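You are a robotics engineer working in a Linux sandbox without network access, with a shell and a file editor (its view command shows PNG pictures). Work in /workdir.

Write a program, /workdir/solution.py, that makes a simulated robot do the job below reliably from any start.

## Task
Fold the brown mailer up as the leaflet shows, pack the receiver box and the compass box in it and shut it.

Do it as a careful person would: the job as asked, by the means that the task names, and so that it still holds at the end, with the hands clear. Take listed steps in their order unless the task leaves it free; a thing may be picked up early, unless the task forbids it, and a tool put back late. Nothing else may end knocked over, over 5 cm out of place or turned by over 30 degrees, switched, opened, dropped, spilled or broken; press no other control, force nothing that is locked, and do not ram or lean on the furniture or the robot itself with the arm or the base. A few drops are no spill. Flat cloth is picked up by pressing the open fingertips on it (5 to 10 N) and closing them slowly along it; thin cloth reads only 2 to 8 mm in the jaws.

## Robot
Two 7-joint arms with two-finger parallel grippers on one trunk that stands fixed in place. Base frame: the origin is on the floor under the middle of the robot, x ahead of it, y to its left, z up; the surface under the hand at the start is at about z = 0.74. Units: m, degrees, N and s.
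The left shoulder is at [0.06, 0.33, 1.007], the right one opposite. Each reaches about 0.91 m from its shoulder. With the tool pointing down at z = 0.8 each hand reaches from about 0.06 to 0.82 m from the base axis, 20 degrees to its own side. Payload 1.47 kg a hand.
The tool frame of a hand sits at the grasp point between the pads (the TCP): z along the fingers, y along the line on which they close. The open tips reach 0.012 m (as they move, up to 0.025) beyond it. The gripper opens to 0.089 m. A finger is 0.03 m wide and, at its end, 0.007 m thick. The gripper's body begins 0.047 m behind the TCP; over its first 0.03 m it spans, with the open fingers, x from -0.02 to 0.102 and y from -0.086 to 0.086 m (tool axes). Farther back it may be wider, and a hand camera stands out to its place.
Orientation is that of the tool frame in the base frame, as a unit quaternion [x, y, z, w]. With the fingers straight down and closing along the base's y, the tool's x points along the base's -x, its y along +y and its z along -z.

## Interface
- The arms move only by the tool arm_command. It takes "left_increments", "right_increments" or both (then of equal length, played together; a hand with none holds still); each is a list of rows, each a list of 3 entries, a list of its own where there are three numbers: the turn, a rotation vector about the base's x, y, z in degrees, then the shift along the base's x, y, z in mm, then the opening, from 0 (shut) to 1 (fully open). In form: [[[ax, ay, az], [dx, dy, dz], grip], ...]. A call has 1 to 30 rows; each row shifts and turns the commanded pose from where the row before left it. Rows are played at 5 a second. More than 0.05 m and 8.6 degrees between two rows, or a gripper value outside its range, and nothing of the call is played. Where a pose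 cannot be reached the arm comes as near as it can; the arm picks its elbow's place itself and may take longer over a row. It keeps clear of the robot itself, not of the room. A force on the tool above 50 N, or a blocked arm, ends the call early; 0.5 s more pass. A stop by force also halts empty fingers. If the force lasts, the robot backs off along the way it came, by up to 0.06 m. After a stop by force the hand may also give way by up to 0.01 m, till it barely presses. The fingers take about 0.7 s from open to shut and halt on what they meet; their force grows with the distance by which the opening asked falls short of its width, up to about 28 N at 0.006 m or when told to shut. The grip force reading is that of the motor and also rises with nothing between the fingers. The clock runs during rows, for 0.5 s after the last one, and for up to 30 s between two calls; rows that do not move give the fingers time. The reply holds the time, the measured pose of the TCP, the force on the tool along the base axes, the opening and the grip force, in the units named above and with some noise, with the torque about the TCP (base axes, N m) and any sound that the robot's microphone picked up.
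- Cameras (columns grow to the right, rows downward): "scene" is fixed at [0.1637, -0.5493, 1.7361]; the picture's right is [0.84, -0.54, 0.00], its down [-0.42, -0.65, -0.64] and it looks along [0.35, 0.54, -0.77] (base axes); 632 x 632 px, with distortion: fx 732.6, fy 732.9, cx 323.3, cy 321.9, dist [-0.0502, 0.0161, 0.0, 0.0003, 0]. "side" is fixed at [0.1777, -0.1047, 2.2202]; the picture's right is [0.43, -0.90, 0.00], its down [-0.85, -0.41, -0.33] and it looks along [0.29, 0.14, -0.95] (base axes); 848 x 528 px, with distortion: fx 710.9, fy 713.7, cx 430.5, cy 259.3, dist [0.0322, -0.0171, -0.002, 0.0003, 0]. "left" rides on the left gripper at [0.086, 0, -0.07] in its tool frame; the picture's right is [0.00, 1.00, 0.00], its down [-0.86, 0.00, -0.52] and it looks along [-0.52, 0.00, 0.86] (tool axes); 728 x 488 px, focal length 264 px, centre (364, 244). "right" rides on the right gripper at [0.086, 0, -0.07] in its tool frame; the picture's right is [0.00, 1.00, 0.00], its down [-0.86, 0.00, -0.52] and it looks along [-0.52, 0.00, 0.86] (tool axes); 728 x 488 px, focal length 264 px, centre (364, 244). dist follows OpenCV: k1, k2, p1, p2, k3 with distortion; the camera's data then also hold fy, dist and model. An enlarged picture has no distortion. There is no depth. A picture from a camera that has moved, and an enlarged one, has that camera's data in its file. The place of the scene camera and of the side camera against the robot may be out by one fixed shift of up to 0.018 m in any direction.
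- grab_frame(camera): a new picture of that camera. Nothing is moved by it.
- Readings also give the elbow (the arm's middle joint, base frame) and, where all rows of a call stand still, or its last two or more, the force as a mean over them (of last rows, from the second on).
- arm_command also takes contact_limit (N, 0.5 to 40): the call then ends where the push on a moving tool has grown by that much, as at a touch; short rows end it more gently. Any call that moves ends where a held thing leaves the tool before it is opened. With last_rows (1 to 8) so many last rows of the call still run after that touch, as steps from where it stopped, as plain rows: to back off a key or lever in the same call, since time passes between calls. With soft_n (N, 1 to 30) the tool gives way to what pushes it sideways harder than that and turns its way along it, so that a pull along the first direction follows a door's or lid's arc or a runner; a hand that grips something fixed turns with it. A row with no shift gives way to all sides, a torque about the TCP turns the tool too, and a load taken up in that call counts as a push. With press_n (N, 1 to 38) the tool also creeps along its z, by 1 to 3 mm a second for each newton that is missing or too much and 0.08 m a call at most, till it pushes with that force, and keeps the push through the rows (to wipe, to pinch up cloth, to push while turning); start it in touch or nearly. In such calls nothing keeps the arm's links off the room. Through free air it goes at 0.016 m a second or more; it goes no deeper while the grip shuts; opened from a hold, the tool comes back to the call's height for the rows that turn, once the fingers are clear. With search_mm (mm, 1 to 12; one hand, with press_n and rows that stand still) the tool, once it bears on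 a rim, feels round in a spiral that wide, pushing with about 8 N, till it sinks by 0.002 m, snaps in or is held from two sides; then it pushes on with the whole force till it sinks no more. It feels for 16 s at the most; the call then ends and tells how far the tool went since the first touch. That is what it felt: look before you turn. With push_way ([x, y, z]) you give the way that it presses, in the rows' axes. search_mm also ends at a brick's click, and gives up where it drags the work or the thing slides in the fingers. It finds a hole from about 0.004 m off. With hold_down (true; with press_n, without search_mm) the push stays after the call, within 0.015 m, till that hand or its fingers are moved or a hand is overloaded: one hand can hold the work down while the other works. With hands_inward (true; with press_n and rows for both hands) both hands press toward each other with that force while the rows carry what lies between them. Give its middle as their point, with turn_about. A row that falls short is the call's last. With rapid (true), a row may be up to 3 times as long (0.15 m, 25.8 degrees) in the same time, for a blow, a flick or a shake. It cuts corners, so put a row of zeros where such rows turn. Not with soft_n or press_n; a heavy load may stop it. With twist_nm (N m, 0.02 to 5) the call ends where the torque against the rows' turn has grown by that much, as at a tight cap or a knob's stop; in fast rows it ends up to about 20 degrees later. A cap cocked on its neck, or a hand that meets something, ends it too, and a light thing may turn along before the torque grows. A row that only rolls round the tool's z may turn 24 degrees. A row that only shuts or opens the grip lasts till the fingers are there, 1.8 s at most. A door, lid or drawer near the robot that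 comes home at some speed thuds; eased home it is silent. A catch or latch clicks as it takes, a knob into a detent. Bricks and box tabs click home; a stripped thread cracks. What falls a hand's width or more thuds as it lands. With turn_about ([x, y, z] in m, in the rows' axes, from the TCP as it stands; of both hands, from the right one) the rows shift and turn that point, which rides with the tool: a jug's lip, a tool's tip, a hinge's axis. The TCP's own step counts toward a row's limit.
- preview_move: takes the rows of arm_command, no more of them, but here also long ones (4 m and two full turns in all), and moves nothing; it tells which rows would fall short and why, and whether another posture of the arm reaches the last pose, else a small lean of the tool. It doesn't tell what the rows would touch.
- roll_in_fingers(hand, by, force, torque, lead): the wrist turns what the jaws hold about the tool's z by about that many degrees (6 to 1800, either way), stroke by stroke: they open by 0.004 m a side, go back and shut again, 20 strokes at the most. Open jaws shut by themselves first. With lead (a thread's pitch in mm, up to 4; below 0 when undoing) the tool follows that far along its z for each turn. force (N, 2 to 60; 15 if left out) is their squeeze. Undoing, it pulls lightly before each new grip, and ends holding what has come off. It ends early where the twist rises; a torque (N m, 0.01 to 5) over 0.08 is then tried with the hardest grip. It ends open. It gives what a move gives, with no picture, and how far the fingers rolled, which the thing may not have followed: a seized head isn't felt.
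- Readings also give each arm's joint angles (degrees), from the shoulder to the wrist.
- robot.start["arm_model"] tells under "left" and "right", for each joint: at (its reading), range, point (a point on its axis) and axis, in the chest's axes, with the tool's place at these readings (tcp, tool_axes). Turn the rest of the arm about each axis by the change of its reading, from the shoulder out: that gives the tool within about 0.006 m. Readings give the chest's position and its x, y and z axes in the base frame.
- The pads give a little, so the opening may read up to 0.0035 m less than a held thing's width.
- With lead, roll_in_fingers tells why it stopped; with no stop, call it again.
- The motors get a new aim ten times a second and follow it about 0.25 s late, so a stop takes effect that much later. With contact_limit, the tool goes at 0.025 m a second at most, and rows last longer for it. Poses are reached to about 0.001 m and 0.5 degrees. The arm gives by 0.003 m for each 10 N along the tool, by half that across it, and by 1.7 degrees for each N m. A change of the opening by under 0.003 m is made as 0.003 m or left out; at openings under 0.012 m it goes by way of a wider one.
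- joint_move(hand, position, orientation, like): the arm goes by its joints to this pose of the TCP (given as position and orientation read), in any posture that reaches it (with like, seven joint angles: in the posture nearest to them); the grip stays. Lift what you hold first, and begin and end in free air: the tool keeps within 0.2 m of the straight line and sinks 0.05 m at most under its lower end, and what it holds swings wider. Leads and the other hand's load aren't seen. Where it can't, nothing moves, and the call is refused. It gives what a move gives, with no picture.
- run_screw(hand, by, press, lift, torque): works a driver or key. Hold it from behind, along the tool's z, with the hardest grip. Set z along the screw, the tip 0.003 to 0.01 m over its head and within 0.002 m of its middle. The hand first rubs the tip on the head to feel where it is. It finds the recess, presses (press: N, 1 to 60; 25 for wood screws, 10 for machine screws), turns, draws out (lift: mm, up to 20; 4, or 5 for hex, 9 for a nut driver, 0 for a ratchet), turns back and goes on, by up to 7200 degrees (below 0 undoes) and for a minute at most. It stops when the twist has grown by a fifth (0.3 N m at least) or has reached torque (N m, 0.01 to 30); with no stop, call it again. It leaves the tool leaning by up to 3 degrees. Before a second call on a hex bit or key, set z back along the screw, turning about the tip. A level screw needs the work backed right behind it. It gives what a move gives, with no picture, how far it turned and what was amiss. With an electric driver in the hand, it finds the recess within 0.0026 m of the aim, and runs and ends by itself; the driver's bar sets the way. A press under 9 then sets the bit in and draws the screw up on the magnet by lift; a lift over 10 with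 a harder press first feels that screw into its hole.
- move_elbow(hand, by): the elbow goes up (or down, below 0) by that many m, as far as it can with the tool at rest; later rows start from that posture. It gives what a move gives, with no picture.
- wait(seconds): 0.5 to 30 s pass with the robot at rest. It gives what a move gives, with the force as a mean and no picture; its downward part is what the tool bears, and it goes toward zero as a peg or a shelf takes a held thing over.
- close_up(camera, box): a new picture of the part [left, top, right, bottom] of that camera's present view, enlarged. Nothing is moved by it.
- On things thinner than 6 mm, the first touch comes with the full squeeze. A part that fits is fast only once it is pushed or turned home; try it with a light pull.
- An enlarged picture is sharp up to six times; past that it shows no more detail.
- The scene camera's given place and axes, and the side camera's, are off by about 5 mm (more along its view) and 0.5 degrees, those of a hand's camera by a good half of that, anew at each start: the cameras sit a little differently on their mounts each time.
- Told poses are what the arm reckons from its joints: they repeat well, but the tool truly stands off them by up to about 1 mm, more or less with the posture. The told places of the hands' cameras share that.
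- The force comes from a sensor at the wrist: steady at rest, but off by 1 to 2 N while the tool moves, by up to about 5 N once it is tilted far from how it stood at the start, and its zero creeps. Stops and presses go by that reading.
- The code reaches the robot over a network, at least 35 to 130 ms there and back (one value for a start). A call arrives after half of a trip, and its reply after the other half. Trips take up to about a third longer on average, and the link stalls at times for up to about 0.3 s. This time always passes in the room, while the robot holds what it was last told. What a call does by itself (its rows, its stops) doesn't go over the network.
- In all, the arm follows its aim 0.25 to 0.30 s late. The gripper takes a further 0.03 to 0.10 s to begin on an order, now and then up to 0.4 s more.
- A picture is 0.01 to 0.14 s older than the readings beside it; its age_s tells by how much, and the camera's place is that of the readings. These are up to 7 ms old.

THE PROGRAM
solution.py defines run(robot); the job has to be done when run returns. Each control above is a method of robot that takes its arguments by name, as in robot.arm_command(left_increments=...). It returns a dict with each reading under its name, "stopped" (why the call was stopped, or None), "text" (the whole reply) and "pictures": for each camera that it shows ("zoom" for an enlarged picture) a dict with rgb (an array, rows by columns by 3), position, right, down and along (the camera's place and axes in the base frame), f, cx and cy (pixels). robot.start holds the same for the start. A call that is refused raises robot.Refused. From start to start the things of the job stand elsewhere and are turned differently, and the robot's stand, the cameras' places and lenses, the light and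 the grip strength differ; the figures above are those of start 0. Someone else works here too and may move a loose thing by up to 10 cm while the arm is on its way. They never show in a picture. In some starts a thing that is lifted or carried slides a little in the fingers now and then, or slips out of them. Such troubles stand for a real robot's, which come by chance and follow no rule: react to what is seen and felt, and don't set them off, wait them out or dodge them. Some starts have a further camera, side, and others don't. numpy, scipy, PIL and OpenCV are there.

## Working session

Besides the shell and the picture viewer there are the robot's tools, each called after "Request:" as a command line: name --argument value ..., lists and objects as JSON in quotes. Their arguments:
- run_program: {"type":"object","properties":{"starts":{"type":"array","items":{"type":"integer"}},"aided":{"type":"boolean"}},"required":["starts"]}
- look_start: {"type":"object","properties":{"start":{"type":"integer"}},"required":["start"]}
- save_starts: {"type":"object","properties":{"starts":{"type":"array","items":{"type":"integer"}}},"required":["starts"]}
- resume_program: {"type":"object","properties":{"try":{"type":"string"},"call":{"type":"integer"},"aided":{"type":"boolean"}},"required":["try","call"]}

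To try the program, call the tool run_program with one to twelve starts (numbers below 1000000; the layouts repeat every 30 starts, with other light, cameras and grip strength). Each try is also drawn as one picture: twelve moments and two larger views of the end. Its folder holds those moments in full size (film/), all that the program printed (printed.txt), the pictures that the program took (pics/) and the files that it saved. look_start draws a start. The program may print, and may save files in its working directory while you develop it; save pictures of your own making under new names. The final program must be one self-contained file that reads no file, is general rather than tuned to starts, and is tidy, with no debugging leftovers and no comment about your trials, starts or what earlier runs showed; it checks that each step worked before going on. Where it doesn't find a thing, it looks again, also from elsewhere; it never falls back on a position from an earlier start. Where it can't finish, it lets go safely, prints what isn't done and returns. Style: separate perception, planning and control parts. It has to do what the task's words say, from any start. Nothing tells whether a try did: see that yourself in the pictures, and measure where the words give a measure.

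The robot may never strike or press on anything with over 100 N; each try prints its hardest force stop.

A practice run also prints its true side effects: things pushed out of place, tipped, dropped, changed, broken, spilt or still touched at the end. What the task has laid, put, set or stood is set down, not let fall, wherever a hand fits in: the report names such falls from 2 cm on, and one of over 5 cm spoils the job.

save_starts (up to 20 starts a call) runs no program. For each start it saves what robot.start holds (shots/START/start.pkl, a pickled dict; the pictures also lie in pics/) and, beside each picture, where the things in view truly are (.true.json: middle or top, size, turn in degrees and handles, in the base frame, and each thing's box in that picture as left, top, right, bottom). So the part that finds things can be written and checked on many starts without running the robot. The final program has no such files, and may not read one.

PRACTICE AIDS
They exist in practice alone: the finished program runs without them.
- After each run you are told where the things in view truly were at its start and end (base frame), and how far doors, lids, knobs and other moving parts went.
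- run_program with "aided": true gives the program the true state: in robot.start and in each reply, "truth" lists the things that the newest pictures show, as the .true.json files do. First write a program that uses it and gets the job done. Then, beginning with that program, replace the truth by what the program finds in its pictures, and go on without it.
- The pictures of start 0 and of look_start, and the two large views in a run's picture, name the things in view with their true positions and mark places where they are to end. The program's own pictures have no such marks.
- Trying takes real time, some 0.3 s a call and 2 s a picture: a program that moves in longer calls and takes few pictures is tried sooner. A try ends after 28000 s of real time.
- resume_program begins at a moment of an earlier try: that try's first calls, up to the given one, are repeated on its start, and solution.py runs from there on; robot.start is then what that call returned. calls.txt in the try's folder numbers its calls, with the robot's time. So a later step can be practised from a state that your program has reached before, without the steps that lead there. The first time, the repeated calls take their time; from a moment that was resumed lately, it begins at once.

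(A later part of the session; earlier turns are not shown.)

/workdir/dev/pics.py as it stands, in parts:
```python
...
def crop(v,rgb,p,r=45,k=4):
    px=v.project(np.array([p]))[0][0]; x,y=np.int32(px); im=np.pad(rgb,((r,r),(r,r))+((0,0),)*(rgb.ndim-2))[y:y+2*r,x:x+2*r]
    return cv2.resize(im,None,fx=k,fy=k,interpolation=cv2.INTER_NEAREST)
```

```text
truly, at the start (base frame, m): brown mailer middle [0.496, 0.076, 0.741], turned -115.0 degrees; receiver box middle [0.486, 0.338, 0.748], turned 47.0 degrees; brown mailer inside top [0.5, 0.075, 0.743], turned -115.0 degrees; compass box middle [0.558, -0.251, 0.748], turned -44.0 degrees; brown mailer right back ear middle [0.525, -0.063, 0.741], turned to 0.0 degrees (shut 90.0, open 0.0); brown mailer right lid wing middle [0.608, -0.09, 0.741], turned to 0.0 degrees (shut 90.0, open 0.0); brown mailer right wall top middle [0.431, -0.065, 0.741], turned to 0.0 degrees (shut 90.0, open 0.0); brown mailer right outer wall middle [0.444, -0.035, 0.741], turned to -0.0 degrees (shut 90.0, open 0.0); brown mailer right inner wall middle [0.417, -0.094, 0.741], turned to 0.0 degrees (shut 90.0, open 0.0); brown mailer back wall middle [0.574, 0.04, 0.741], turned to -0.0 degrees (shut 90.0, open 0.0); brown mailer lid middle [0.651, 0.005, 0.741], turned to -0.0 degrees (shut 90.0, open 0.0); brown mailer right front ear middle [0.371, 0.008, 0.741], turned to -0.0 degrees (shut 90.0, open 0.0); brown mailer tuck flap middle [0.724, -0.029, 0.741], turned to -0.0 degrees (shut 90.0, open 0.0); brown mailer left front ear middle [0.467, 0.216, 0.741], turned to -0.0 degrees (shut 90.0, open 0.0); brown mailer front wall middle [0.418, 0.112, 0.741], turned to 0.0 degrees (shut 90.0, open 0.0); brown mailer left outer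 wall middle [0.547, 0.188, 0.741], turned to -0.0 degrees (shut 90.0, open 0.0)
truly, at the end (base frame, m): brown mailer middle [0.513, -0.029, 0.741], turned -90.0 degrees; receiver box middle [0.512, 0.005, 0.751], turned 0.0 degrees; brown mailer inside top [0.517, -0.029, 0.743], turned -90.0 degrees; compass box middle [0.513, -0.06, 0.751], turned 0.0 degrees; brown mailer right wall top middle [0.514, -0.119, 0.801], turned to 87.8 degrees (shut 90.0, open 0.0); brown mailer right front ear middle [0.482, -0.119, 0.77], turned to 89.5 degrees (shut 90.0, open 0.0); brown mailer right outer wall middle [0.514, -0.123, 0.771], turned to 89.5 degrees (shut 90.0, open 0.0); brown mailer right inner wall middle [0.514, -0.115, 0.772], turned to 91.5 degrees (shut 90.0, open 0.0); brown mailer right lid wing middle [0.514, -0.111, 0.777], turned to 89.0 degrees (shut 90.0, open 0.0); ball bearing middle [0.695, -0.505, 0.763], turned -90.0 degrees; brown mailer right back ear middle [0.545, -0.119, 0.769], turned to 89.5 degrees (shut 90.0, open 0.0); brown mailer left wall top middle [0.513, 0.061, 0.801], turned to 89.5 degrees (shut 90.0, open 0.0); brown mailer left front ear middle [0.481, 0.061, 0.77], turned to 89.5 degrees (shut 90.0, open 0.0); brown mailer left outer wall middle [0.513, 0.064, 0.771], turned to 89.5 degrees (shut 90.0, open 0.0); ball bearing middle [0.695, -0.61, 0.763], turned -90.0 degrees; brown mailer left inner wall middle [0.513, 0.057, 0.772], turned to 89.8 degrees (shut 90.0, open 0.0)
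truly, parts that move: brown mailer right back ear turns from 90 (shut) to 0 (open) degrees: 0 at the start, -12.8 to 152.3 on the way, 89.5 at the end; brown mailer right lid wing turns from 90 (shut) to 0 (open) degrees: 0 at the start, 0 to 148.9 on the way, 89 at the end; brown mailer right wall top turns from 90 (shut) to 0 (open) degrees: 0 at the start, -0.8 to 99.3 on the way, 87.8 at the end; brown mailer right outer wall turns from 90 (shut) to 0 (open) degrees: -0 at the start, -0 to 90.4 on the way, 89.5 at the end; brown mailer right inner wall turns from 90 (shut) to 0 (open) degrees: 0 at the start, 0 to 109.9 on the way, 91.5 at the end; brown mailer back wall turns from 90 (shut) to 0 (open) degrees: -0 at the start, -0 to 142.2 on the way, 91.2 at the end; brown mailer lid turns from 90 (shut) to 0 (open) degrees: -0 at the start, -2.5 to 91.2 on the way, 91.2 at the end; brown mailer right front ear turns from 90 (shut) to 0 (open) degrees: -0 at the start, -19.8 to 150 on the way, 89.5 at the end
Trying to pack the receiver box: the left jaws shut to 0.0 mm.
The mailer is folded, packed and shut.

start 137: the program ran to its end; ended at 1402 s after 600 calls; force stops 0; side effects: none; picture: runs/087_start137/film.png
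truly, at the start (base frame, m): brown mailer middle [0.591, -0.026, 0.741], turned -13.0 degrees; receiver box middle [0.598, 0.345, 0.748], turned 108.0 degrees; brown mailer inside top [0.592, -0.022, 0.743], turned -13.0 degrees; compass box middle [0.675, -0.291, 0.748], turned -55.0 degrees; brown mailer left back ear middle [0.498, 0.082, 0.741], turned to 0.0 degrees (shut 90.0, open 0.0); brown mailer left lid wing middle [0.528, 0.164, 0.741], turned to 0.0 degrees (shut 90.0, open 0.0); brown mailer left inner wall middle [0.408, 0.015, 0.741], turned to -0.0 degrees (shut 90.0, open 0.0); brown mailer left wall top middle [0.439, 0.008, 0.741], turned to -0.0 degrees (shut 90.0, open 0.0); brown mailer left outer wall middle [0.471, 0.001, 0.741], turned to -0.0 degrees (shut 90.0, open 0.0); brown mailer lid middle [0.629, 0.14, 0.741], turned to -0.0 degrees (shut 90.0, open 0.0); brown mailer back wall middle [0.61, 0.058, 0.741], turned to -0.0 degrees (shut 90.0, open 0.0); brown mailer tuck flap middle [0.647, 0.219, 0.741], turned to -0.0 degrees (shut 90.0, open 0.0); brown mailer left front ear middle [0.461, -0.084, 0.741], turned to -0.0 degrees (shut 90.0, open 0.0); brown mailer front wall middle [0.572, -0.11, 0.741], turned to 0.0 degrees (shut 90.0, open 0.0); brown mailer right lid wing middle [0.73, 0.118, 0.741], turned to 0.0 degrees (shut 90.0, open 0.0); brown mailer right back ear middle [0.722, 0.031, 0.741], turned to 0.0 degrees (shut 90.0, open 0.0)
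truly, at the end (base frame, m): brown mailer middle [0.527, -0.033, 0.741], turned -91.0 degrees; receiver box middle [0.527, 0.0, 0.751], turned -1.0 degrees; brown mailer inside top [0.531, -0.033, 0.743], turned -91.0 degrees; compass box middle [0.524, -0.065, 0.751], turned -2.0 degrees; brown mailer right wall top middle [0.525, -0.123, 0.801], turned to 86.4 degrees (shut 90.0, open 0.0); brown mailer right front ear middle [0.493, -0.122, 0.77], turned to 89.5 degrees (shut 90.0, open 0.0); brown mailer right outer wall middle [0.525, -0.126, 0.771], turned to 89.5 degrees (shut 90.0, open 0.0); brown mailer right inner wall middle [0.525, -0.119, 0.772], turned to 92.9 degrees (shut 90.0, open 0.0); brown mailer right lid wing middle [0.526, -0.115, 0.777], turned to 89.0 degrees (shut 90.0, open 0.0); brown mailer right back ear middle [0.556, -0.124, 0.769], turned to 89.5 degrees (shut 90.0, open 0.0); brown mailer left wall top middle [0.529, 0.057, 0.801], turned to 89.7 degrees (shut 90.0, open 0.0); brown mailer left front ear middle [0.497, 0.058, 0.77], turned to 89.5 degrees (shut 90.0, open 0.0); brown mailer left outer wall middle [0.529, 0.061, 0.771], turned to 89.5 degrees (shut 90.0, open 0.0); brown mailer left inner wall middle [0.529, 0.053, 0.772], turned to 89.6 degrees (shut 90.0, open 0.0); brown mailer left lid wing middle [0.529, 0.049, 0.777], turned to 89.0 degrees (shut 90.0, open 0.0); brown mailer lid middle [0.527, -0.033, 0.799], turned to 90.8 degrees (shut 90.0, open 0.0)
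truly, parts that move: brown mailer left back ear turns from 90 (shut) to 0 (open) degrees: 0 at the start, -13.8 to 149.9 on the way, 89.5 at the end; brown mailer left lid wing turns from 90 (shut) to 0 (open) degrees: 0 at the start, -21.3 to 145.6 on the way, 89 at the end; brown mailer left inner wall turns from 90 (shut) to 0 (open) degrees: -0 at the start, -0 to 109.5 on the way, 89.6 at the end; brown mailer left wall top turns from 90 (shut) to 0 (open) degrees: -0 at the start, -0 to 98.7 on the way, 89.7 at the end; brown mailer left outer wall turns from 90 (shut) to 0 (open) degrees: -0 at the start, -0 to 93.8 on the way, 89.5 at the end; brown mailer lid turns from 90 (shut) to 0 (open) degrees: -0 at the start, -2.4 to 90.8 on the way, 90.8 at the end; brown mailer back wall turns from 90 (shut) to 0 (open) degrees: -0 at the start, -0 to 142.7 on the way, 91.2 at the end; brown mailer tuck flap turns from 90 (shut) to 0 (open) degrees: -0 at the start, -0.5 to 122.9 on the way, 88.8 at the end
The mailer is folded, packed and shut.

start 144: the program ran to its end; ended at 1453 s after 605 calls; force stops 0; side effects: none; picture: runs/087_start144/film.png
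truly, at the start (base frame, m): brown mailer middle [0.497, -0.132, 0.741], turned 29.0 degrees; receiver box middle [0.531, 0.217, 0.748], turned -127.0 degrees; brown mailer inside top [0.495, -0.129, 0.743], turned 29.0 degrees; compass box middle [0.487, -0.403, 0.748], turned -155.0 degrees; brown mailer tuck flap middle [0.377, 0.089, 0.741], turned to -0.0 degrees (shut 90.0, open 0.0); brown mailer lid middle [0.416, 0.018, 0.741], turned to -0.0 degrees (shut 90.0, open 0.0); brown mailer right lid wing middle [0.506, 0.068, 0.741], turned to 0.0 degrees (shut 90.0, open 0.0); brown mailer left lid wing middle [0.324, -0.031, 0.741], turned to 0.0 degrees (shut 90.0, open 0.0); brown mailer left front ear middle [0.437, -0.261, 0.741], turned to -0.0 degrees (shut 90.0, open 0.0); brown mailer left wall top middle [0.36, -0.207, 0.741], turned to -0.0 degrees (shut 90.0, open 0.0); brown mailer left inner wall middle [0.332, -0.222, 0.741], turned to -0.0 degrees (shut 90.0, open 0.0); brown mailer left outer wall middle [0.389, -0.191, 0.741], turned to -0.0 degrees (shut 90.0, open 0.0); brown mailer back wall middle [0.456, -0.056, 0.741], turned to -0.0 degrees (shut 90.0, open 0.0); brown mailer right back ear middle [0.558, -0.003, 0.741], turned to 0.0 degrees (shut 90.0, open 0.0); brown mailer left back ear middle [0.356, -0.113, 0.741], turned to 0.0 degrees (shut 90.0, open 0.0); brown mailer front wall middle [0.538, -0.207, 0.741], turned to 0.0 degrees (shut 90.0, open 0.0)
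truly, at the end (base frame, m): brown mailer middle [0.514, -0.011, 0.741], turned -88.0 degrees; receiver box middle [0.514, 0.021, 0.751], turned -178.0 degrees; brown mailer inside top [0.518, -0.011, 0.743], turned -88.0 degrees; compass box middle [0.512, -0.043, 0.751], turned 2.0 degrees; brown mailer right wall top middle [0.516, -0.101, 0.801], turned to 88.1 degrees (shut 90.0, open 0.0); brown mailer right front ear middle [0.484, -0.102, 0.77], turned to 89.5 degrees (shut 90.0, open 0.0); brown mailer right outer wall middle [0.516, -0.104, 0.771], turned to 89.5 degrees (shut 90.0, open 0.0); brown mailer left wall top middle [0.511, 0.079, 0.801], turned to 89.9 degrees (shut 90.0, open 0.0); brown mailer right inner wall middle [0.516, -0.097, 0.772], turned to 91.2 degrees (shut 90.0, open 0.0); brown mailer right lid wing middle [0.516, -0.093, 0.777], turned to 89.0 degrees (shut 90.0, open 0.0); brown mailer right back ear middle [0.547, -0.1, 0.769], turned to 89.5 degrees (shut 90.0, open 0.0); brown mailer left front ear middle [0.479, 0.078, 0.77], turned to 89.5 degrees (shut 90.0, open 0.0); brown mailer left outer wall middle [0.511, 0.083, 0.771], turned to 89.5 degrees (shut 90.0, open 0.0); brown mailer left inner wall middle [0.512, 0.075, 0.772], turned to 89.4 degrees (shut 90.0, open 0.0); brown mailer left lid wing middle [0.512, 0.071, 0.777], turned to 89.0 degrees (shut 90.0, open 0.0); brown mailer left back ear middle [0.542, 0.08, 0.769], turned to 89.5 degrees (shut 90.0, open 0.0)
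truly, parts that move: brown mailer tuck flap turns from 90 (shut) to 0 (open) degrees: -0 at the start, -0.3 to 122.5 on the way, 88.4 at the end; brown mailer lid turns from 90 (shut) to 0 (open) degrees: -0 at the start, -2.8 to 91.2 on the way, 91.2 at the end; brown mailer right lid wing turns from 90 (shut) to 0 (open) degrees: 0 at the start, 0 to 149.2 on the way, 89 at the end; brown mailer left lid wing turns from 90 (shut) to 0 (open) degrees: 0 at the start, -21.4 to 147 on the way, 89 at the end; brown mailer left front ear turns from 90 (shut) to 0 (open) degrees: -0 at the start, -10.6 to 151.6 on the way, 89.5 at the end; brown mailer left wall top turns from 90 (shut) to 0 (open) degrees: -0 at the start, -0 to 99 on the way, 89.9 at the end; brown mailer left inner wall turns from 90 (shut) to 0 (open) degrees: -0 at the start, -0 to 108.7 on the way, 89.4 at the end; brown mailer left outer wall turns from 90 (shut) to 0 (open) degrees: -0 at the start, -0 to 93.8 on the way, 89.5 at the end
The mailer is folded, packed and shut.

start 147: the program ran to its end; ended at 1469 s after 626 calls; force stops 0; side effects: none; picture: runs/087_start147/film.png
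truly, at the start (base frame, m): brown mailer middle [0.614, 0.005, 0.741], turned -11.0 degrees; receiver box middle [0.657, 0.327, 0.748], turned 69.0 degrees; brown mailer inside top [0.614, 0.009, 0.743], turned -11.0 degrees; compass box middle [0.593, -0.186, 0.748], turned 122.0 degrees; brown mailer left front ear middle [0.484, -0.055, 0.741], turned to -0.0 degrees (shut 90.0, open 0.0); brown mailer front wall middle [0.597, -0.079, 0.741], turned to 0.0 degrees (shut 90.0, open 0.0); brown mailer left wall top middle [0.461, 0.036, 0.741], turned to -0.0 degrees (shut 90.0, open 0.0); brown mailer left outer wall middle [0.493, 0.03, 0.741], turned to -0.0 degrees (shut 90.0, open 0.0); brown mailer left inner wall middle [0.429, 0.042, 0.741], turned to -0.0 degrees (shut 90.0, open 0.0); brown mailer left back ear middle [0.518, 0.111, 0.741], turned to 0.0 degrees (shut 90.0, open 0.0); brown mailer right front ear middle [0.709, -0.101, 0.741], turned to -0.0 degrees (shut 90.0, open 0.0); brown mailer back wall middle [0.631, 0.09, 0.741], turned to -0.0 degrees (shut 90.0, open 0.0); brown mailer right outer wall middle [0.734, -0.019, 0.741], turned to -0.0 degrees (shut 90.0, open 0.0)
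truly, at the end (base frame, m): brown mailer middle [0.529, -0.009, 0.741], turned -88.0 degrees; receiver box middle [0.527, 0.026, 0.751], turned 1.0 degrees; brown mailer inside top [0.533, -0.009, 0.743], turned -88.0 degrees; compass box middle [0.53, -0.043, 0.751], turned -178.0 degrees; brown mailer right wall top middle [0.532, -0.1, 0.801], turned to 88.0 degrees (shut 90.0, open 0.0); brown mailer right front ear middle [0.5, -0.101, 0.77], turned to 89.5 degrees (shut 90.0, open 0.0); brown mailer left wall top middle [0.527, 0.081, 0.801], turned to 87.2 degrees (shut 90.0, open 0.0); brown mailer right outer wall middle [0.532, -0.103, 0.771], turned to 89.5 degrees (shut 90.0, open 0.0); brown mailer right inner wall middle [0.532, -0.096, 0.772], turned to 91.3 degrees (shut 90.0, open 0.0); brown mailer right lid wing middle [0.532, -0.092, 0.777], turned to 89.0 degrees (shut 90.0, open 0.0); brown mailer left front ear middle [0.495, 0.08, 0.77], turned to 89.5 degrees (shut 90.0, open 0.0); brown mailer left outer wall middle [0.526, 0.084, 0.771], turned to 89.5 degrees (shut 90.0, open 0.0); brown mailer right back ear middle [0.563, -0.099, 0.769], turned to 89.5 degrees (shut 90.0, open 0.0); brown mailer left inner wall middle [0.527, 0.077, 0.772], turned to 92.1 degrees (shut 90.0, open 0.0); brown mailer left lid wing middle [0.527, 0.073, 0.777], turned to 89.0 degrees (shut 90.0, open 0.0); brown mailer left back ear middle [0.558, 0.082, 0.769], turned to 89.5 degrees (shut 90.0, open 0.0)
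truly, parts that move: brown mailer left front ear turns from 90 (shut) to 0 (open) degrees: -0 at the start, -14.5 to 152.7 on the way, 89.5 at the end; brown mailer front wall turns from 90 (shut) to 0 (open) degrees: 0 at the start, 0 to 141.8 on the way, 89.2 at the end; brown mailer left wall top turns from 90 (shut) to 0 (open) degrees: -0 at the start, -0 to 98.9 on the way, 87.2 at the end; brown mailer left outer wall turns from 90 (shut) to 0 (open) degrees: -0 at the start, -0 to 94.3 on the way, 89.5 at the end; brown mailer left inner wall turns from 90 (shut) to 0 (open) degrees: -0 at the start, -0 to 109.4 on the way, 92.1 at the end; brown mailer left back ear turns from 90 (shut) to 0 (open) degrees: 0 at the start, -13 to 150.6 on the way, 89.5 at the end; brown mailer right front ear turns from 90 (shut) to 0 (open) degrees: -0 at the start, -14.5 to 149.4 on the way, 89.5 at the end; brown mailer back wall turns from 90 (shut) to 0 (open) degrees: -0 at the start, -0 to 142.3 on the way, 91.2 at the end
The mailer is folded, packed and shut.
```

```bash
cd /workdir && python3 - <<'EOF'
from PIL import Image, ImageDraw
import glob,os
for tag in ('087','077'):
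    runs=sorted(glob.glob(f'runs/{tag}_*'))
    o=Image.new('RGB',(4*450,3*354))
    for i,r in enumerate(runs):
        f=sorted(glob.glob(r+'/pics/*_right.png'),key=lambda f:int(os.path.basename(f).split('_')[0]))[-1]
        m=Image.open(f).crop((200,90,500,326)).resize((450,354),Image.LANCZOS)
        ImageDraw.Draw(m).text((4,4),r,fill=(255,0,0))
        o.paste(m,(450*(i%4),354*(i//4)))
    o.save(f'/tmp/end{tag}.png')
EOF
```

```text
(no output)
```

View /tmp/end087.png

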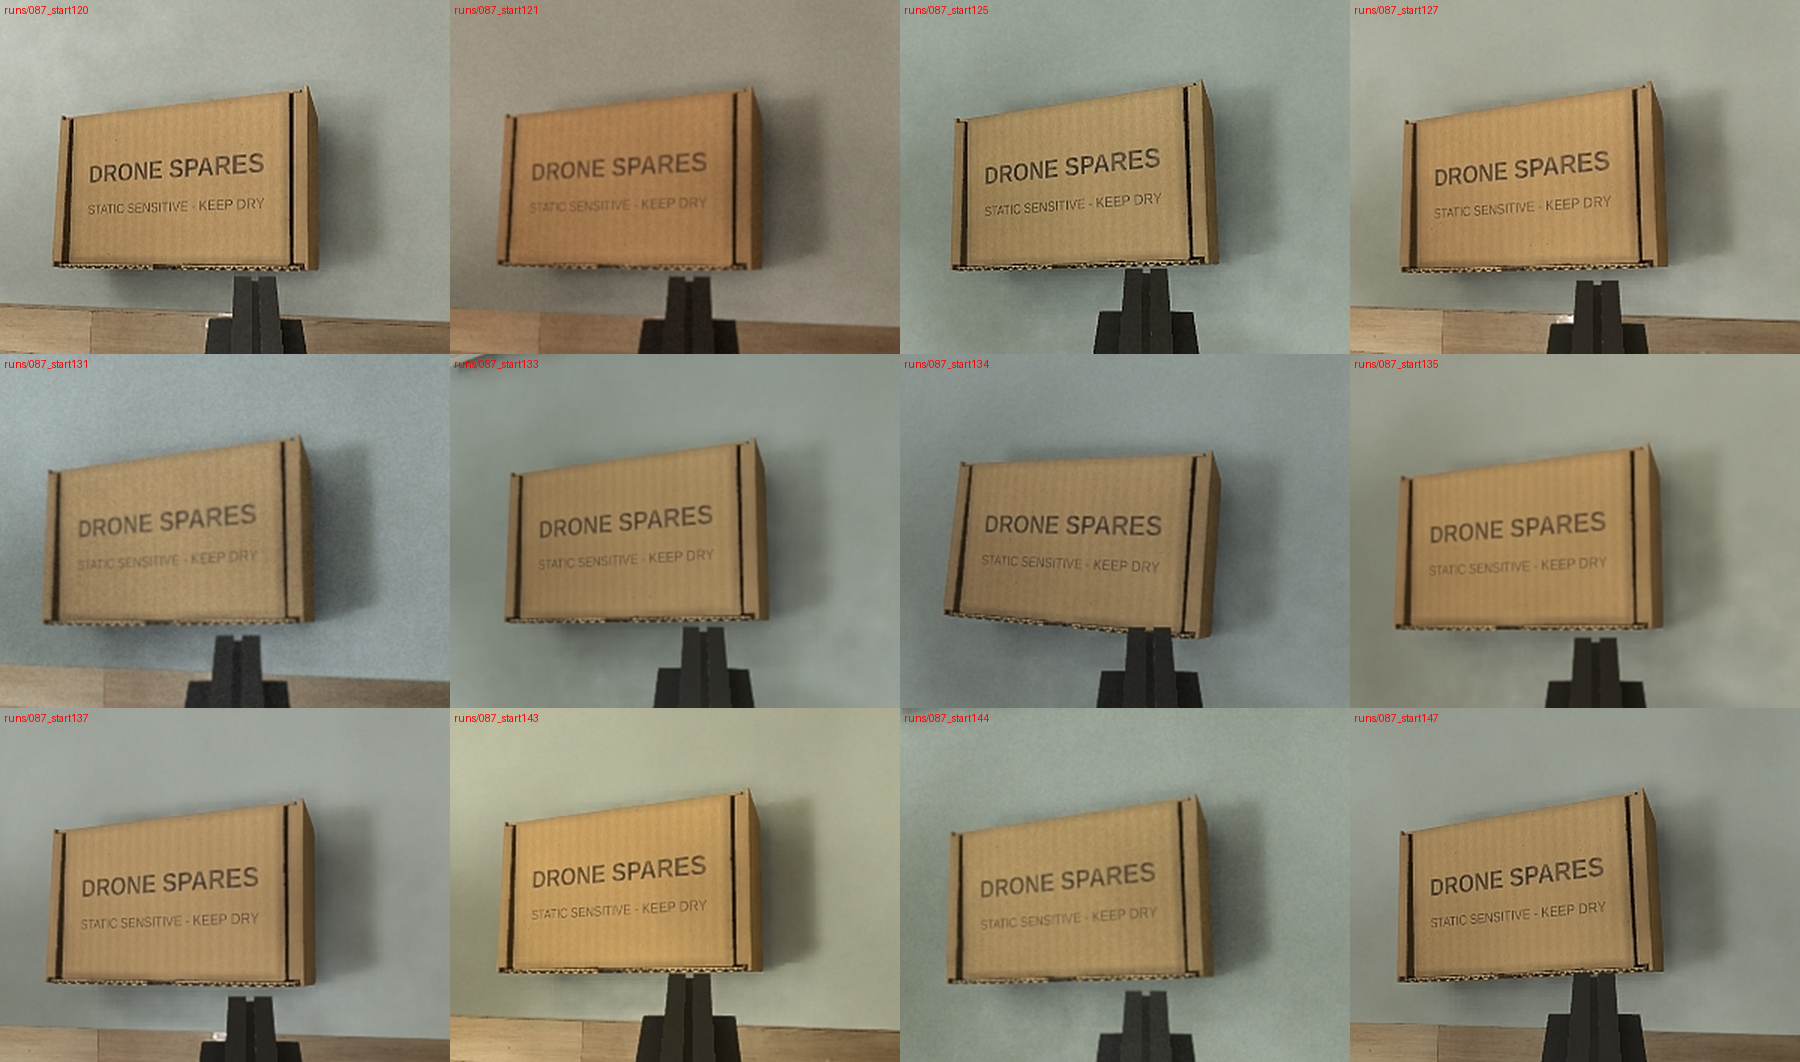

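View /workdir/runs/087_start134/film.png

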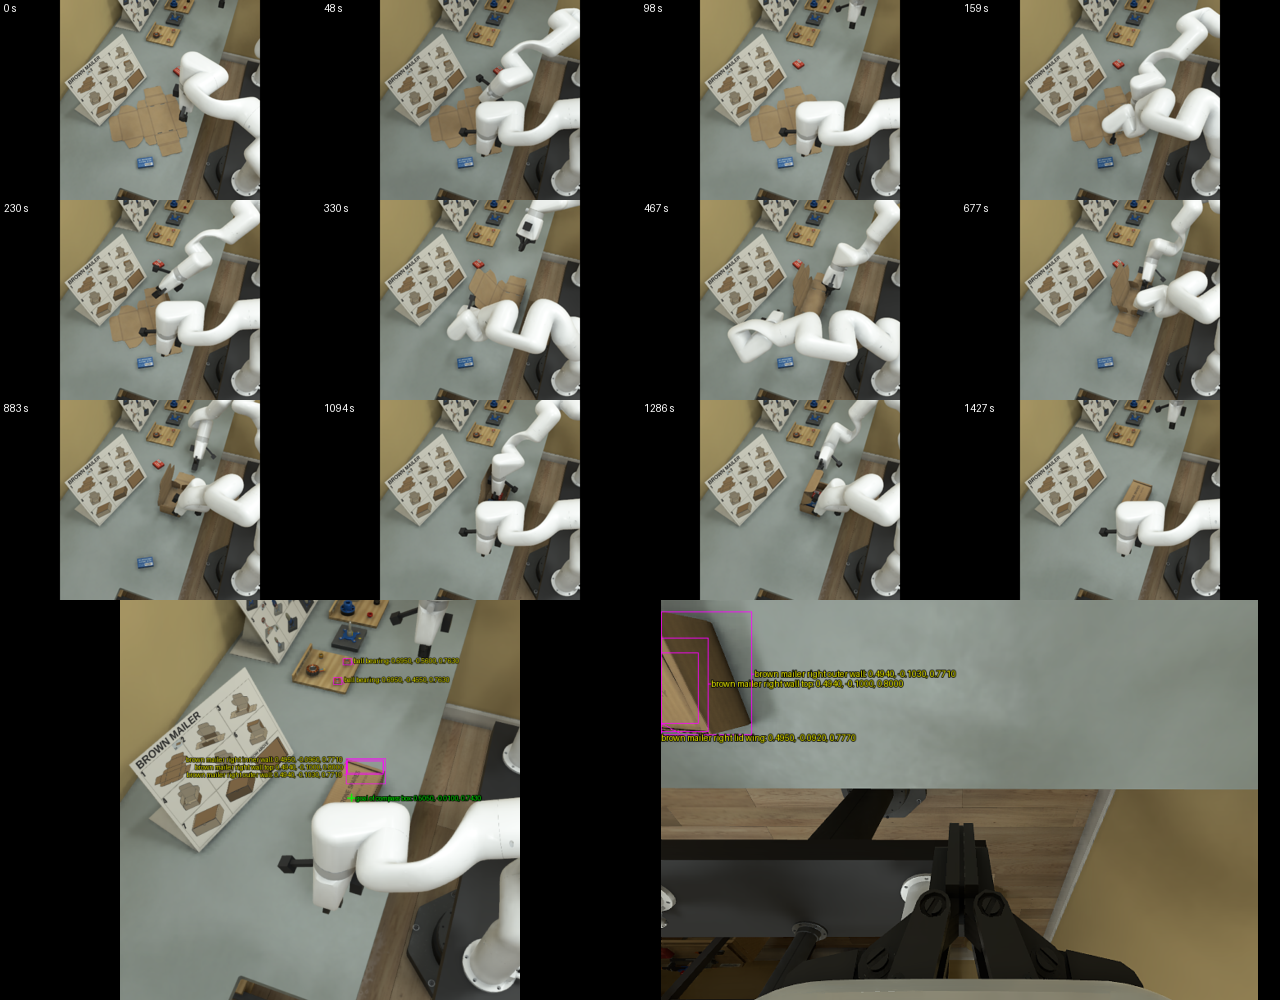

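Request:
run_program --starts '[152,153,154,156,158,159,160,162,166,168,169,170]'

```text
start 152: the program ran to its end; ended at 1428 s after 605 calls; force stops 0; side effects: none; picture: runs/088_start152/film.png
truly, at the start (base frame, m): brown mailer middle [0.466, 0.052, 0.741], turned -82.0 degrees; receiver box middle [0.56, 0.307, 0.748], turned -95.0 degrees; brown mailer inside top [0.47, 0.053, 0.743], turned -82.0 degrees; compass box middle [0.498, -0.348, 0.748], turned -112.0 degrees; brown mailer right inner wall middle [0.492, -0.134, 0.741], turned to 0.0 degrees (shut 90.0, open 0.0); brown mailer right wall top middle [0.487, -0.102, 0.741], turned to 0.0 degrees (shut 90.0, open 0.0); brown mailer right outer wall middle [0.483, -0.07, 0.741], turned to -0.0 degrees (shut 90.0, open 0.0); brown mailer right front ear middle [0.398, -0.074, 0.741], turned to -0.0 degrees (shut 90.0, open 0.0); brown mailer right back ear middle [0.566, -0.05, 0.741], turned to 0.0 degrees (shut 90.0, open 0.0); brown mailer left wall top middle [0.444, 0.206, 0.741], turned to 0.0 degrees (shut 90.0, open 0.0); brown mailer left inner wall middle [0.439, 0.238, 0.741], turned to 0.0 degrees (shut 90.0, open 0.0); brown mailer left outer wall middle [0.448, 0.174, 0.741], turned to -0.0 degrees (shut 90.0, open 0.0); brown mailer left front ear middle [0.366, 0.154, 0.741], turned to -0.0 degrees (shut 90.0, open 0.0); brown mailer left back ear middle [0.533, 0.178, 0.741], turned to 0.0 degrees (shut 90.0, open 0.0); brown mailer right lid wing middle [0.65, -0.027, 0.741], turned to 0.0 degrees (shut 90.0, open 0.0); brown mailer front wall middle [0.381, 0.04, 0.741], turned to 0.0 degrees (shut 90.0, open 0.0)
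truly, at the end (base frame, m): brown mailer middle [0.511, -0.005, 0.741], turned -88.0 degrees; receiver box middle [0.507, 0.029, 0.751], turned -178.0 degrees; brown mailer inside top [0.515, -0.005, 0.743], turned -88.0 degrees; compass box middle [0.51, -0.037, 0.751], turned 2.0 degrees; brown mailer right wall top middle [0.514, -0.096, 0.801], turned to 88.6 degrees (shut 90.0, open 0.0); brown mailer left wall top middle [0.508, 0.085, 0.801], turned to 90.1 degrees (shut 90.0, open 0.0); brown mailer right front ear middle [0.483, -0.097, 0.77], turned to 89.5 degrees (shut 90.0, open 0.0); brown mailer right outer wall middle [0.515, -0.099, 0.771], turned to 89.5 degrees (shut 90.0, open 0.0); ball bearing middle [0.695, -0.555, 0.763], turned -90.0 degrees; brown mailer left front ear middle [0.476, 0.083, 0.77], turned to 89.5 degrees (shut 90.0, open 0.0); brown mailer right inner wall middle [0.514, -0.092, 0.772], turned to 90.7 degrees (shut 90.0, open 0.0); brown mailer right lid wing middle [0.515, -0.088, 0.777], turned to 89.0 degrees (shut 90.0, open 0.0); brown mailer left outer wall middle [0.508, 0.088, 0.771], turned to 89.5 degrees (shut 90.0, open 0.0); brown mailer left inner wall middle [0.508, 0.081, 0.772], turned to 89.2 degrees (shut 90.0, open 0.0); brown mailer left lid wing middle [0.508, 0.077, 0.777], turned to 89.0 degrees (shut 90.0, open 0.0); brown mailer right back ear middle [0.545, -0.094, 0.769], turned to 89.5 degrees (shut 90.0, open 0.0)
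truly, parts that move: brown mailer right inner wall turns from 90 (shut) to 0 (open) degrees: 0 at the start, 0 to 106.4 on the way, 90.7 at the end; brown mailer right wall top turns from 90 (shut) to 0 (open) degrees: 0 at the start, -0.8 to 99.3 on the way, 88.6 at the end; brown mailer right outer wall turns from 90 (shut) to 0 (open) degrees: -0 at the start, -0.1 to 90.4 on the way, 89.5 at the end; brown mailer right front ear turns from 90 (shut) to 0 (open) degrees: -0 at the start, -14.5 to 152.7 on the way, 89.5 at the end; brown mailer right back ear turns from 90 (shut) to 0 (open) degrees: 0 at the start, -14 to 149.9 on the way, 89.5 at the end; brown mailer left wall top turns from 90 (shut) to 0 (open) degrees: 0 at the start, 0 to 99 on the way, 90.1 at the end; brown mailer left inner wall turns from 90 (shut) to 0 (open) degrees: 0 at the start, 0 to 109.1 on the way, 89.2 at the end; brown mailer left outer wall turns from 90 (shut) to 0 (open) degrees: -0 at the start, -0 to 93.9 on the way, 89.5 at the end
The mailer is folded, packed and shut.

start 153: the program ran to its end; ended at 1458 s after 624 calls; force stops 0; side effects: none; picture: runs/088_start153/film.png
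truly, at the start (base frame, m): brown mailer middle [0.595, 0.07, 0.741], turned 0.0 degrees; receiver box middle [0.636, 0.391, 0.748], turned -109.0 degrees; brown mailer inside top [0.595, 0.074, 0.743], turned 0.0 degrees; compass box middle [0.596, -0.22, 0.748], turned 111.0 degrees; brown mailer left lid wing middle [0.491, 0.241, 0.741], turned to 0.0 degrees (shut 90.0, open 0.0); brown mailer left back ear middle [0.48, 0.155, 0.741], turned to 0.0 degrees (shut 90.0, open 0.0); brown mailer lid middle [0.595, 0.241, 0.741], turned to -0.0 degrees (shut 90.0, open 0.0); brown mailer tuck flap middle [0.595, 0.321, 0.741], turned to -0.0 degrees (shut 90.0, open 0.0); brown mailer back wall middle [0.595, 0.156, 0.741], turned to -0.0 degrees (shut 90.0, open 0.0); brown mailer left outer wall middle [0.472, 0.07, 0.741], turned to -0.0 degrees (shut 90.0, open 0.0); brown mailer left wall top middle [0.439, 0.07, 0.741], turned to -0.0 degrees (shut 90.0, open 0.0); brown mailer left inner wall middle [0.407, 0.07, 0.741], turned to -0.0 degrees (shut 90.0, open 0.0); brown mailer right lid wing middle [0.699, 0.242, 0.741], turned to 0.0 degrees (shut 90.0, open 0.0); brown mailer right back ear middle [0.71, 0.155, 0.741], turned to 0.0 degrees (shut 90.0, open 0.0); brown mailer left front ear middle [0.48, -0.014, 0.741], turned to -0.0 degrees (shut 90.0, open 0.0); brown mailer front wall middle [0.595, -0.015, 0.741], turned to 0.0 degrees (shut 90.0, open 0.0)
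truly, at the end (base frame, m): brown mailer middle [0.533, -0.003, 0.741], turned -90.0 degrees; receiver box middle [0.533, 0.027, 0.751], turned -179.0 degrees; brown mailer inside top [0.537, -0.003, 0.743], turned -90.0 degrees; compass box middle [0.532, -0.034, 0.751], turned -180.0 degrees; brown mailer right wall top middle [0.534, -0.093, 0.801], turned to 88.8 degrees (shut 90.0, open 0.0); brown mailer left wall top middle [0.533, 0.088, 0.801], turned to 88.5 degrees (shut 90.0, open 0.0); brown mailer right front ear middle [0.502, -0.093, 0.77], turned to 89.5 degrees (shut 90.0, open 0.0); brown mailer left front ear middle [0.501, 0.087, 0.77], turned to 89.5 degrees (shut 90.0, open 0.0); brown mailer right outer wall middle [0.534, -0.096, 0.771], turned to 89.5 degrees (shut 90.0, open 0.0); brown mailer left outer wall middle [0.533, 0.091, 0.771], turned to 89.5 degrees (shut 90.0, open 0.0); brown mailer right inner wall middle [0.534, -0.089, 0.772], turned to 90.5 degrees (shut 90.0, open 0.0); brown mailer right lid wing middle [0.534, -0.085, 0.777], turned to 89.0 degrees (shut 90.0, open 0.0); brown mailer left inner wall middle [0.533, 0.084, 0.772], turned to 90.8 degrees (shut 90.0, open 0.0); brown mailer left lid wing middle [0.533, 0.08, 0.777], turned to 89.0 degrees (shut 90.0, open 0.0); brown mailer right back ear middle [0.565, -0.092, 0.769], turned to 89.5 degrees (shut 90.0, open 0.0); brown mailer left back ear middle [0.564, 0.088, 0.769], turned to 89.5 degrees (shut 90.0, open 0.0)
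truly, parts that move: brown mailer left lid wing turns from 90 (shut) to 0 (open) degrees: 0 at the start, -21.4 to 145.2 on the way, 89 at the end; brown mailer left back ear turns from 90 (shut) to 0 (open) degrees: 0 at the start, -13.5 to 150.5 on the way, 89.5 at the end; brown mailer lid turns from 90 (shut) to 0 (open) degrees: -0 at the start, -2.1 to 91.2 on the way, 91.1 at the end; brown mailer tuck flap turns from 90 (shut) to 0 (open) degrees: -0 at the start, -1 to 119.2 on the way, 88.4 at the end; brown mailer back wall turns from 90 (shut) to 0 (open) degrees: -0 at the start, -0 to 142.5 on the way, 91.2 at the end; brown mailer left outer wall turns from 90 (shut) to 0 (open) degrees: -0 at the start, -0 to 94.2 on the way, 89.5 at the end; brown mailer left wall top turns from 90 (shut) to 0 (open) degrees: -0 at the start, -0 to 99.1 on the way, 88.5 at the end; brown mailer left inner wall turns from 90 (shut) to 0 (open) degrees: -0 at the start, -0 to 105 on the way, 90.8 at the end
The mailer is folded, packed and shut.

start 154: the program ran to its end; ended at 1415 s after 602 calls; force stops 0; side effects: none; picture: runs/088_start154/film.png
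truly, at the start (base frame, m): brown mailer middle [0.495, 0.07, 0.741], turned 0.0 degrees; receiver box middle [0.524, 0.414, 0.748], turned -170.0 degrees; brown mailer inside top [0.495, 0.074, 0.743], turned 0.0 degrees; compass box middle [0.507, -0.2, 0.748], turned 0.0 degrees; brown mailer front wall middle [0.495, -0.016, 0.741], turned to 0.0 degrees (shut 90.0, open 0.0); brown mailer left front ear middle [0.38, -0.015, 0.741], turned to -0.0 degrees (shut 90.0, open 0.0); brown mailer right front ear middle [0.61, -0.014, 0.741], turned to -0.0 degrees (shut 90.0, open 0.0); brown mailer left outer wall middle [0.372, 0.07, 0.741], turned to -0.0 degrees (shut 90.0, open 0.0); brown mailer tuck flap middle [0.495, 0.321, 0.741], turned to -0.0 degrees (shut 90.0, open 0.0); brown mailer left wall top middle [0.339, 0.07, 0.741], turned to -0.0 degrees (shut 90.0, open 0.0); brown mailer lid middle [0.495, 0.241, 0.741], turned to -0.0 degrees (shut 90.0, open 0.0); brown mailer left lid wing middle [0.391, 0.241, 0.741], turned to 0.0 degrees (shut 90.0, open 0.0); brown mailer left inner wall middle [0.307, 0.07, 0.741], turned to -0.0 degrees (shut 90.0, open 0.0); brown mailer right outer wall middle [0.618, 0.07, 0.741], turned to -0.0 degrees (shut 90.0, open 0.0); brown mailer back wall middle [0.495, 0.156, 0.741], turned to -0.0 degrees (shut 90.0, open 0.0); brown mailer left back ear middle [0.38, 0.155, 0.741], turned to 0.0 degrees (shut 90.0, open 0.0)
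truly, at the end (base frame, m): brown mailer middle [0.507, -0.001, 0.741], turned -90.0 degrees; receiver box middle [0.504, 0.035, 0.751], turned 0.0 degrees; brown mailer inside top [0.511, -0.001, 0.743], turned -90.0 degrees; compass box middle [0.504, -0.032, 0.751], turned 179.0 degrees; ball bearing middle [0.695, -0.455, 0.763], turned -90.0 degrees; brown mailer right wall top middle [0.507, -0.091, 0.801], turned to 88.8 degrees (shut 90.0, open 0.0); brown mailer left wall top middle [0.506, 0.089, 0.801], turned to 87.6 degrees (shut 90.0, open 0.0); brown mailer right front ear middle [0.475, -0.091, 0.77], turned to 89.5 degrees (shut 90.0, open 0.0); brown mailer left front ear middle [0.474, 0.089, 0.77], turned to 89.5 degrees (shut 90.0, open 0.0); brown mailer right outer wall middle [0.507, -0.094, 0.771], turned to 89.5 degrees (shut 90.0, open 0.0); brown mailer left outer wall middle [0.506, 0.093, 0.771], turned to 89.5 degrees (shut 90.0, open 0.0); ball bearing middle [0.695, -0.56, 0.763], turned -90.0 degrees; brown mailer right inner wall middle [0.507, -0.087, 0.772], turned to 90.5 degrees (shut 90.0, open 0.0); brown mailer right lid wing middle [0.507, -0.083, 0.777], turned to 89.0 degrees (shut 90.0, open 0.0); brown mailer left inner wall middle [0.506, 0.086, 0.772], turned to 91.7 degrees (shut 90.0, open 0.0); brown mailer left lid wing middle [0.507, 0.082, 0.777], turned to 89.0 degrees (shut 90.0, open 0.0)
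truly, parts that move: brown mailer front wall turns from 90 (shut) to 0 (open) degrees: 0 at the start, 0 to 142.7 on the way, 89.2 at the end; brown mailer left front ear turns from 90 (shut) to 0 (open) degrees: -0 at the start, -17.9 to 151.1 on the way, 89.5 at the end; brown mailer right front ear turns from 90 (shut) to 0 (open) degrees: -0 at the start, -17.9 to 153.1 on the way, 89.5 at the end; brown mailer left outer wall turns from 90 (shut) to 0 (open) degrees: -0 at the start, -0 to 93.1 on the way, 89.5 at the end; brown mailer tuck flap turns from 90 (shut) to 0 (open) degrees: -0 at the start, -0.8 to 120.4 on the way, 88.8 at the end; brown mailer left wall top turns from 90 (shut) to 0 (open) degrees: -0 at the start, -0 to 99.1 on the way, 87.6 at the end; brown mailer lid turns from 90 (shut) to 0 (open) degrees: -0 at the start, -2.5 to 90.8 on the way, 90.8 at the end; brown mailer left lid wing turns from 90 (shut) to 0 (open) degrees: 0 at the start, -22.2 to 146.2 on the way, 89 at the end
The mailer is folded, packed and shut.

start 156: the program ran to its end; ended at 1370 s after 604 calls; force stops 0; side effects: none; picture: runs/088_start156/film.png
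truly, at the start (base frame, m): brown mailer middle [0.591, 0.005, 0.741], turned -18.0 degrees; receiver box middle [0.593, 0.323, 0.748], turned 38.0 degrees; brown mailer inside top [0.592, 0.009, 0.743], turned -18.0 degrees; compass box middle [0.647, -0.309, 0.748], turned 20.0 degrees; ball bearing middle [0.795, -0.66, 0.763], turned -90.0 degrees
truly, at the end (base frame, m): brown mailer middle [0.529, 0.044, 0.741], turned -92.0 degrees; receiver box middle [0.53, 0.077, 0.751], turned -1.0 degrees; brown mailer inside top [0.533, 0.044, 0.743], turned -92.0 degrees; compass box middle [0.529, 0.011, 0.751], turned 177.0 degrees; brown mailer left wall top middle [0.532, 0.134, 0.801], turned to 89.3 degrees (shut 90.0, open 0.0); brown mailer left front ear middle [0.5, 0.135, 0.77], turned to 89.5 degrees (shut 90.0, open 0.0); brown mailer left outer wall middle [0.532, 0.138, 0.771], turned to 89.5 degrees (shut 90.0, open 0.0); brown mailer left lid wing middle [0.532, 0.127, 0.777], turned to 88.9 degrees (shut 90.0, open 0.0); brown mailer left inner wall middle [0.532, 0.131, 0.772], turned to 90.1 degrees (shut 90.0, open 0.0); brown mailer left back ear middle [0.563, 0.133, 0.769], turned to 89.5 degrees (shut 90.0, open 0.0); brown mailer right wall top middle [0.526, -0.046, 0.801], turned to 88.5 degrees (shut 90.0, open 0.0); brown mailer lid middle [0.529, 0.044, 0.798], turned to 90.9 degrees (shut 90.0, open 0.0); brown mailer front wall middle [0.472, 0.046, 0.771], turned to 89.2 degrees (shut 90.0, open 0.0); brown mailer tuck flap middle [0.475, 0.046, 0.77], turned to 88.6 degrees (shut 90.0, open 0.0); brown mailer right front ear middle [0.494, -0.045, 0.77], turned to 89.5 degrees (shut 90.0, open 0.0); brown mailer right outer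 wall middle [0.526, -0.049, 0.771], turned to 89.5 degrees (shut 90.0, open 0.0)
truly, parts that move: brown mailer left lid wing turns from 90 (shut) to 0 (open) degrees: 0 at the start, -24.2 to 148.9 on the way, 88.9 at the end; brown mailer left back ear turns from 90 (shut) to 0 (open) degrees: 0 at the start, -13.4 to 151.8 on the way, 89.5 at the end; brown mailer lid turns from 90 (shut) to 0 (open) degrees: -0 at the start, -2.3 to 90.9 on the way, 90.9 at the end; brown mailer tuck flap turns from 90 (shut) to 0 (open) degrees: -0 at the start, -0 to 122.1 on the way, 88.6 at the end; brown mailer back wall turns from 90 (shut) to 0 (open) degrees: -0 at the start, -0 to 142.5 on the way, 91.2 at the end; brown mailer left wall top turns from 90 (shut) to 0 (open) degrees: -0 at the start, -0 to 99.1 on the way, 89.3 at the end; brown mailer left outer wall turns from 90 (shut) to 0 (open) degrees: -0 at the start, -0 to 94.5 on the way, 89.5 at the end; brown mailer left inner wall turns from 90 (shut) to 0 (open) degrees: -0 at the start, -0 to 109.5 on the way, 90.1 at the end
The mailer is folded, packed and shut.

start 158: the program ran to its end; ended at 1383 s after 603 calls; force stops 0; side effects: none; picture: runs/088_start158/film.png
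truly, at the start (base frame, m): brown mailer middle [0.611, 0.083, 0.741], turned 1.0 degrees; receiver box middle [0.668, 0.421, 0.748], turned -138.0 degrees; brown mailer inside top [0.611, 0.087, 0.743], turned 1.0 degrees; compass box middle [0.643, -0.175, 0.748], turned 21.0 degrees; brown mailer left front ear middle [0.498, -0.004, 0.741], turned to -0.0 degrees (shut 90.0, open 0.0); brown mailer left inner wall middle [0.423, 0.079, 0.741], turned to -0.0 degrees (shut 90.0, open 0.0); brown mailer left wall top middle [0.455, 0.08, 0.741], turned to -0.0 degrees (shut 90.0, open 0.0); brown mailer front wall middle [0.613, -0.002, 0.741], turned to 0.0 degrees (shut 90.0, open 0.0); brown mailer left outer wall middle [0.488, 0.081, 0.741], turned to -0.0 degrees (shut 90.0, open 0.0); brown mailer left back ear middle [0.494, 0.166, 0.741], turned to 0.0 degrees (shut 90.0, open 0.0); brown mailer right front ear middle [0.727, 0.001, 0.741], turned to -0.0 degrees (shut 90.0, open 0.0); brown mailer back wall middle [0.609, 0.17, 0.741], turned to -0.0 degrees (shut 90.0, open 0.0)
truly, at the end (base frame, m): brown mailer middle [0.528, 0.002, 0.741], turned -89.0 degrees; receiver box middle [0.527, 0.034, 0.751], turned -178.0 degrees; brown mailer inside top [0.532, 0.002, 0.743], turned -89.0 degrees; compass box middle [0.529, -0.03, 0.751], turned -179.0 degrees; brown mailer left wall top middle [0.527, 0.092, 0.801], turned to 88.8 degrees (shut 90.0, open 0.0); brown mailer right wall top middle [0.53, -0.089, 0.801], turned to 90.2 degrees (shut 90.0, open 0.0); brown mailer left front ear middle [0.495, 0.091, 0.77], turned to 89.5 degrees (shut 90.0, open 0.0); brown mailer right front ear middle [0.498, -0.089, 0.77], turned to 89.5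 degrees (shut 90.0, open 0.0); brown mailer left outer wall middle [0.527, 0.095, 0.771], turned to 89.5 degrees (shut 90.0, open 0.0); brown mailer right outer wall middle [0.53, -0.092, 0.771], turned to 89.5 degrees (shut 90.0, open 0.0); brown mailer left inner wall middle [0.527, 0.088, 0.772], turned to 90.5 degrees (shut 90.0, open 0.0); brown mailer left lid wing middle [0.527, 0.084, 0.777], turned to 89.0 degrees (shut 90.0, open 0.0); brown mailer right inner wall middle [0.53, -0.085, 0.771], turned to 89.1 degrees (shut 90.0, open 0.0); brown mailer right lid wing middle [0.53, -0.081, 0.777], turned to 89.0 degrees (shut 90.0, open 0.0); brown mailer left back ear middle [0.558, 0.092, 0.769], turned to 89.5 degrees (shut 90.0, open 0.0); brown mailer right back ear middle [0.561, -0.088, 0.769], turned to 89.5 degrees (shut 90.0, open 0.0)
truly, parts that move: brown mailer left front ear turns from 90 (shut) to 0 (open) degrees: -0 at the start, -13.4 to 151.2 on the way, 89.5 at the end; brown mailer left inner wall turns from 90 (shut) to 0 (open) degrees: -0 at the start, -0 to 107.8 on the way, 90.5 at the end; brown mailer left wall top turns from 90 (shut) to 0 (open) degrees: -0 at the start, -0 to 98.4 on the way, 88.8 at the end; brown mailer front wall turns from 90 (shut) to 0 (open) degrees: 0 at the start, 0 to 141.3 on the way, 89.2 at the end; brown mailer left outer wall turns from 90 (shut) to 0 (open) degrees: -0 at the start, -0 to 94.2 on the way, 89.5 at the end; brown mailer left back ear turns from 90 (shut) to 0 (open) degrees: 0 at the start, -13.3 to 152.8 on the way, 89.5 at the end; brown mailer right front ear turns from 90 (shut) to 0 (open) degrees: -0 at the start, -13.4 to 150.7 on the way, 89.5 at the end; brown mailer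 back wall turns from 90 (shut) to 0 (open) degrees: -0 at the start, -0 to 142.5 on the way, 91.2 at the end
The mailer is folded, packed and shut.

start 159: the program ran to its end; ended at 1528 s after 667 calls; force stops 0; side effects: none; picture: runs/088_start159/film.png
truly, at the start (base frame, m): brown mailer middle [0.562, -0.048, 0.741], turned 21.0 degrees; receiver box middle [0.587, 0.32, 0.748], turned -157.0 degrees; brown mailer inside top [0.561, -0.045, 0.743], turned 21.0 degrees; compass box middle [0.606, -0.241, 0.748], turned -11.0 degrees; brown mailer front wall middle [0.592, -0.129, 0.741], turned to 0.0 degrees (shut 90.0, open 0.0); brown mailer left front ear middle [0.485, -0.168, 0.741], turned to -0.0 degrees (shut 90.0, open 0.0); brown mailer right lid wing middle [0.599, 0.148, 0.741], turned to 0.0 degrees (shut 90.0, open 0.0); brown mailer tuck flap middle [0.474, 0.187, 0.741], turned to -0.0 degrees (shut 90.0, open 0.0); brown mailer left outer wall middle [0.447, -0.092, 0.741], turned to -0.0 degrees (shut 90.0, open 0.0); brown mailer lid middle [0.502, 0.111, 0.741], turned to -0.0 degrees (shut 90.0, open 0.0); brown mailer left wall top middle [0.416, -0.103, 0.741], turned to -0.0 degrees (shut 90.0, open 0.0); brown mailer right front ear middle [0.7, -0.087, 0.741], turned to -0.0 degrees (shut 90.0, open 0.0); brown mailer left inner wall middle [0.386, -0.115, 0.741], turned to -0.0 degrees (shut 90.0, open 0.0); brown mailer right back ear middle [0.64, 0.071, 0.741], turned to 0.0 degrees (shut 90.0, open 0.0); brown mailer right outer wall middle [0.677, -0.005, 0.741], turned to -0.0 degrees (shut 90.0, open 0.0); brown mailer back wall middle [0.532, 0.032, 0.741], turned to -0.0 degrees (shut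 90.0, open 0.0)
truly, at the end (base frame, m): brown mailer middle [0.517, -0.025, 0.741], turned -91.0 degrees; receiver box middle [0.516, 0.01, 0.751], turned 179.0 degrees; brown mailer inside top [0.521, -0.025, 0.743], turned -91.0 degrees; compass box middle [0.518, -0.055, 0.751], turned 178.0 degrees; brown mailer right wall top middle [0.516, -0.115, 0.801], turned to 89.6 degrees (shut 90.0, open 0.0); brown mailer right front ear middle [0.484, -0.115, 0.77], turned to 89.5 degrees (shut 90.0, open 0.0); brown mailer right outer wall middle [0.516, -0.119, 0.771], turned to 89.5 degrees (shut 90.0, open 0.0); brown mailer right inner wall middle [0.516, -0.112, 0.772], turned to 89.7 degrees (shut 90.0, open 0.0); brown mailer right lid wing middle [0.517, -0.108, 0.777], turned to 89.0 degrees (shut 90.0, open 0.0); brown mailer left wall top middle [0.519, 0.065, 0.801], turned to 88.0 degrees (shut 90.0, open 0.0); brown mailer left front ear middle [0.487, 0.065, 0.77], turned to 89.5 degrees (shut 90.0, open 0.0); brown mailer left outer wall middle [0.519, 0.068, 0.771], turned to 89.5 degrees (shut 90.0, open 0.0); ball bearing middle [0.745, -0.505, 0.763], turned -90.0 degrees; brown mailer left inner wall middle [0.519, 0.061, 0.772], turned to 91.3 degrees (shut 90.0, open 0.0); brown mailer left lid wing middle [0.519, 0.057, 0.777], turned to 89.0 degrees (shut 90.0, open 0.0); brown mailer left back ear middle [0.55, 0.065, 0.769], turned to 89.5 degrees (shut 90.0, open 0.0)
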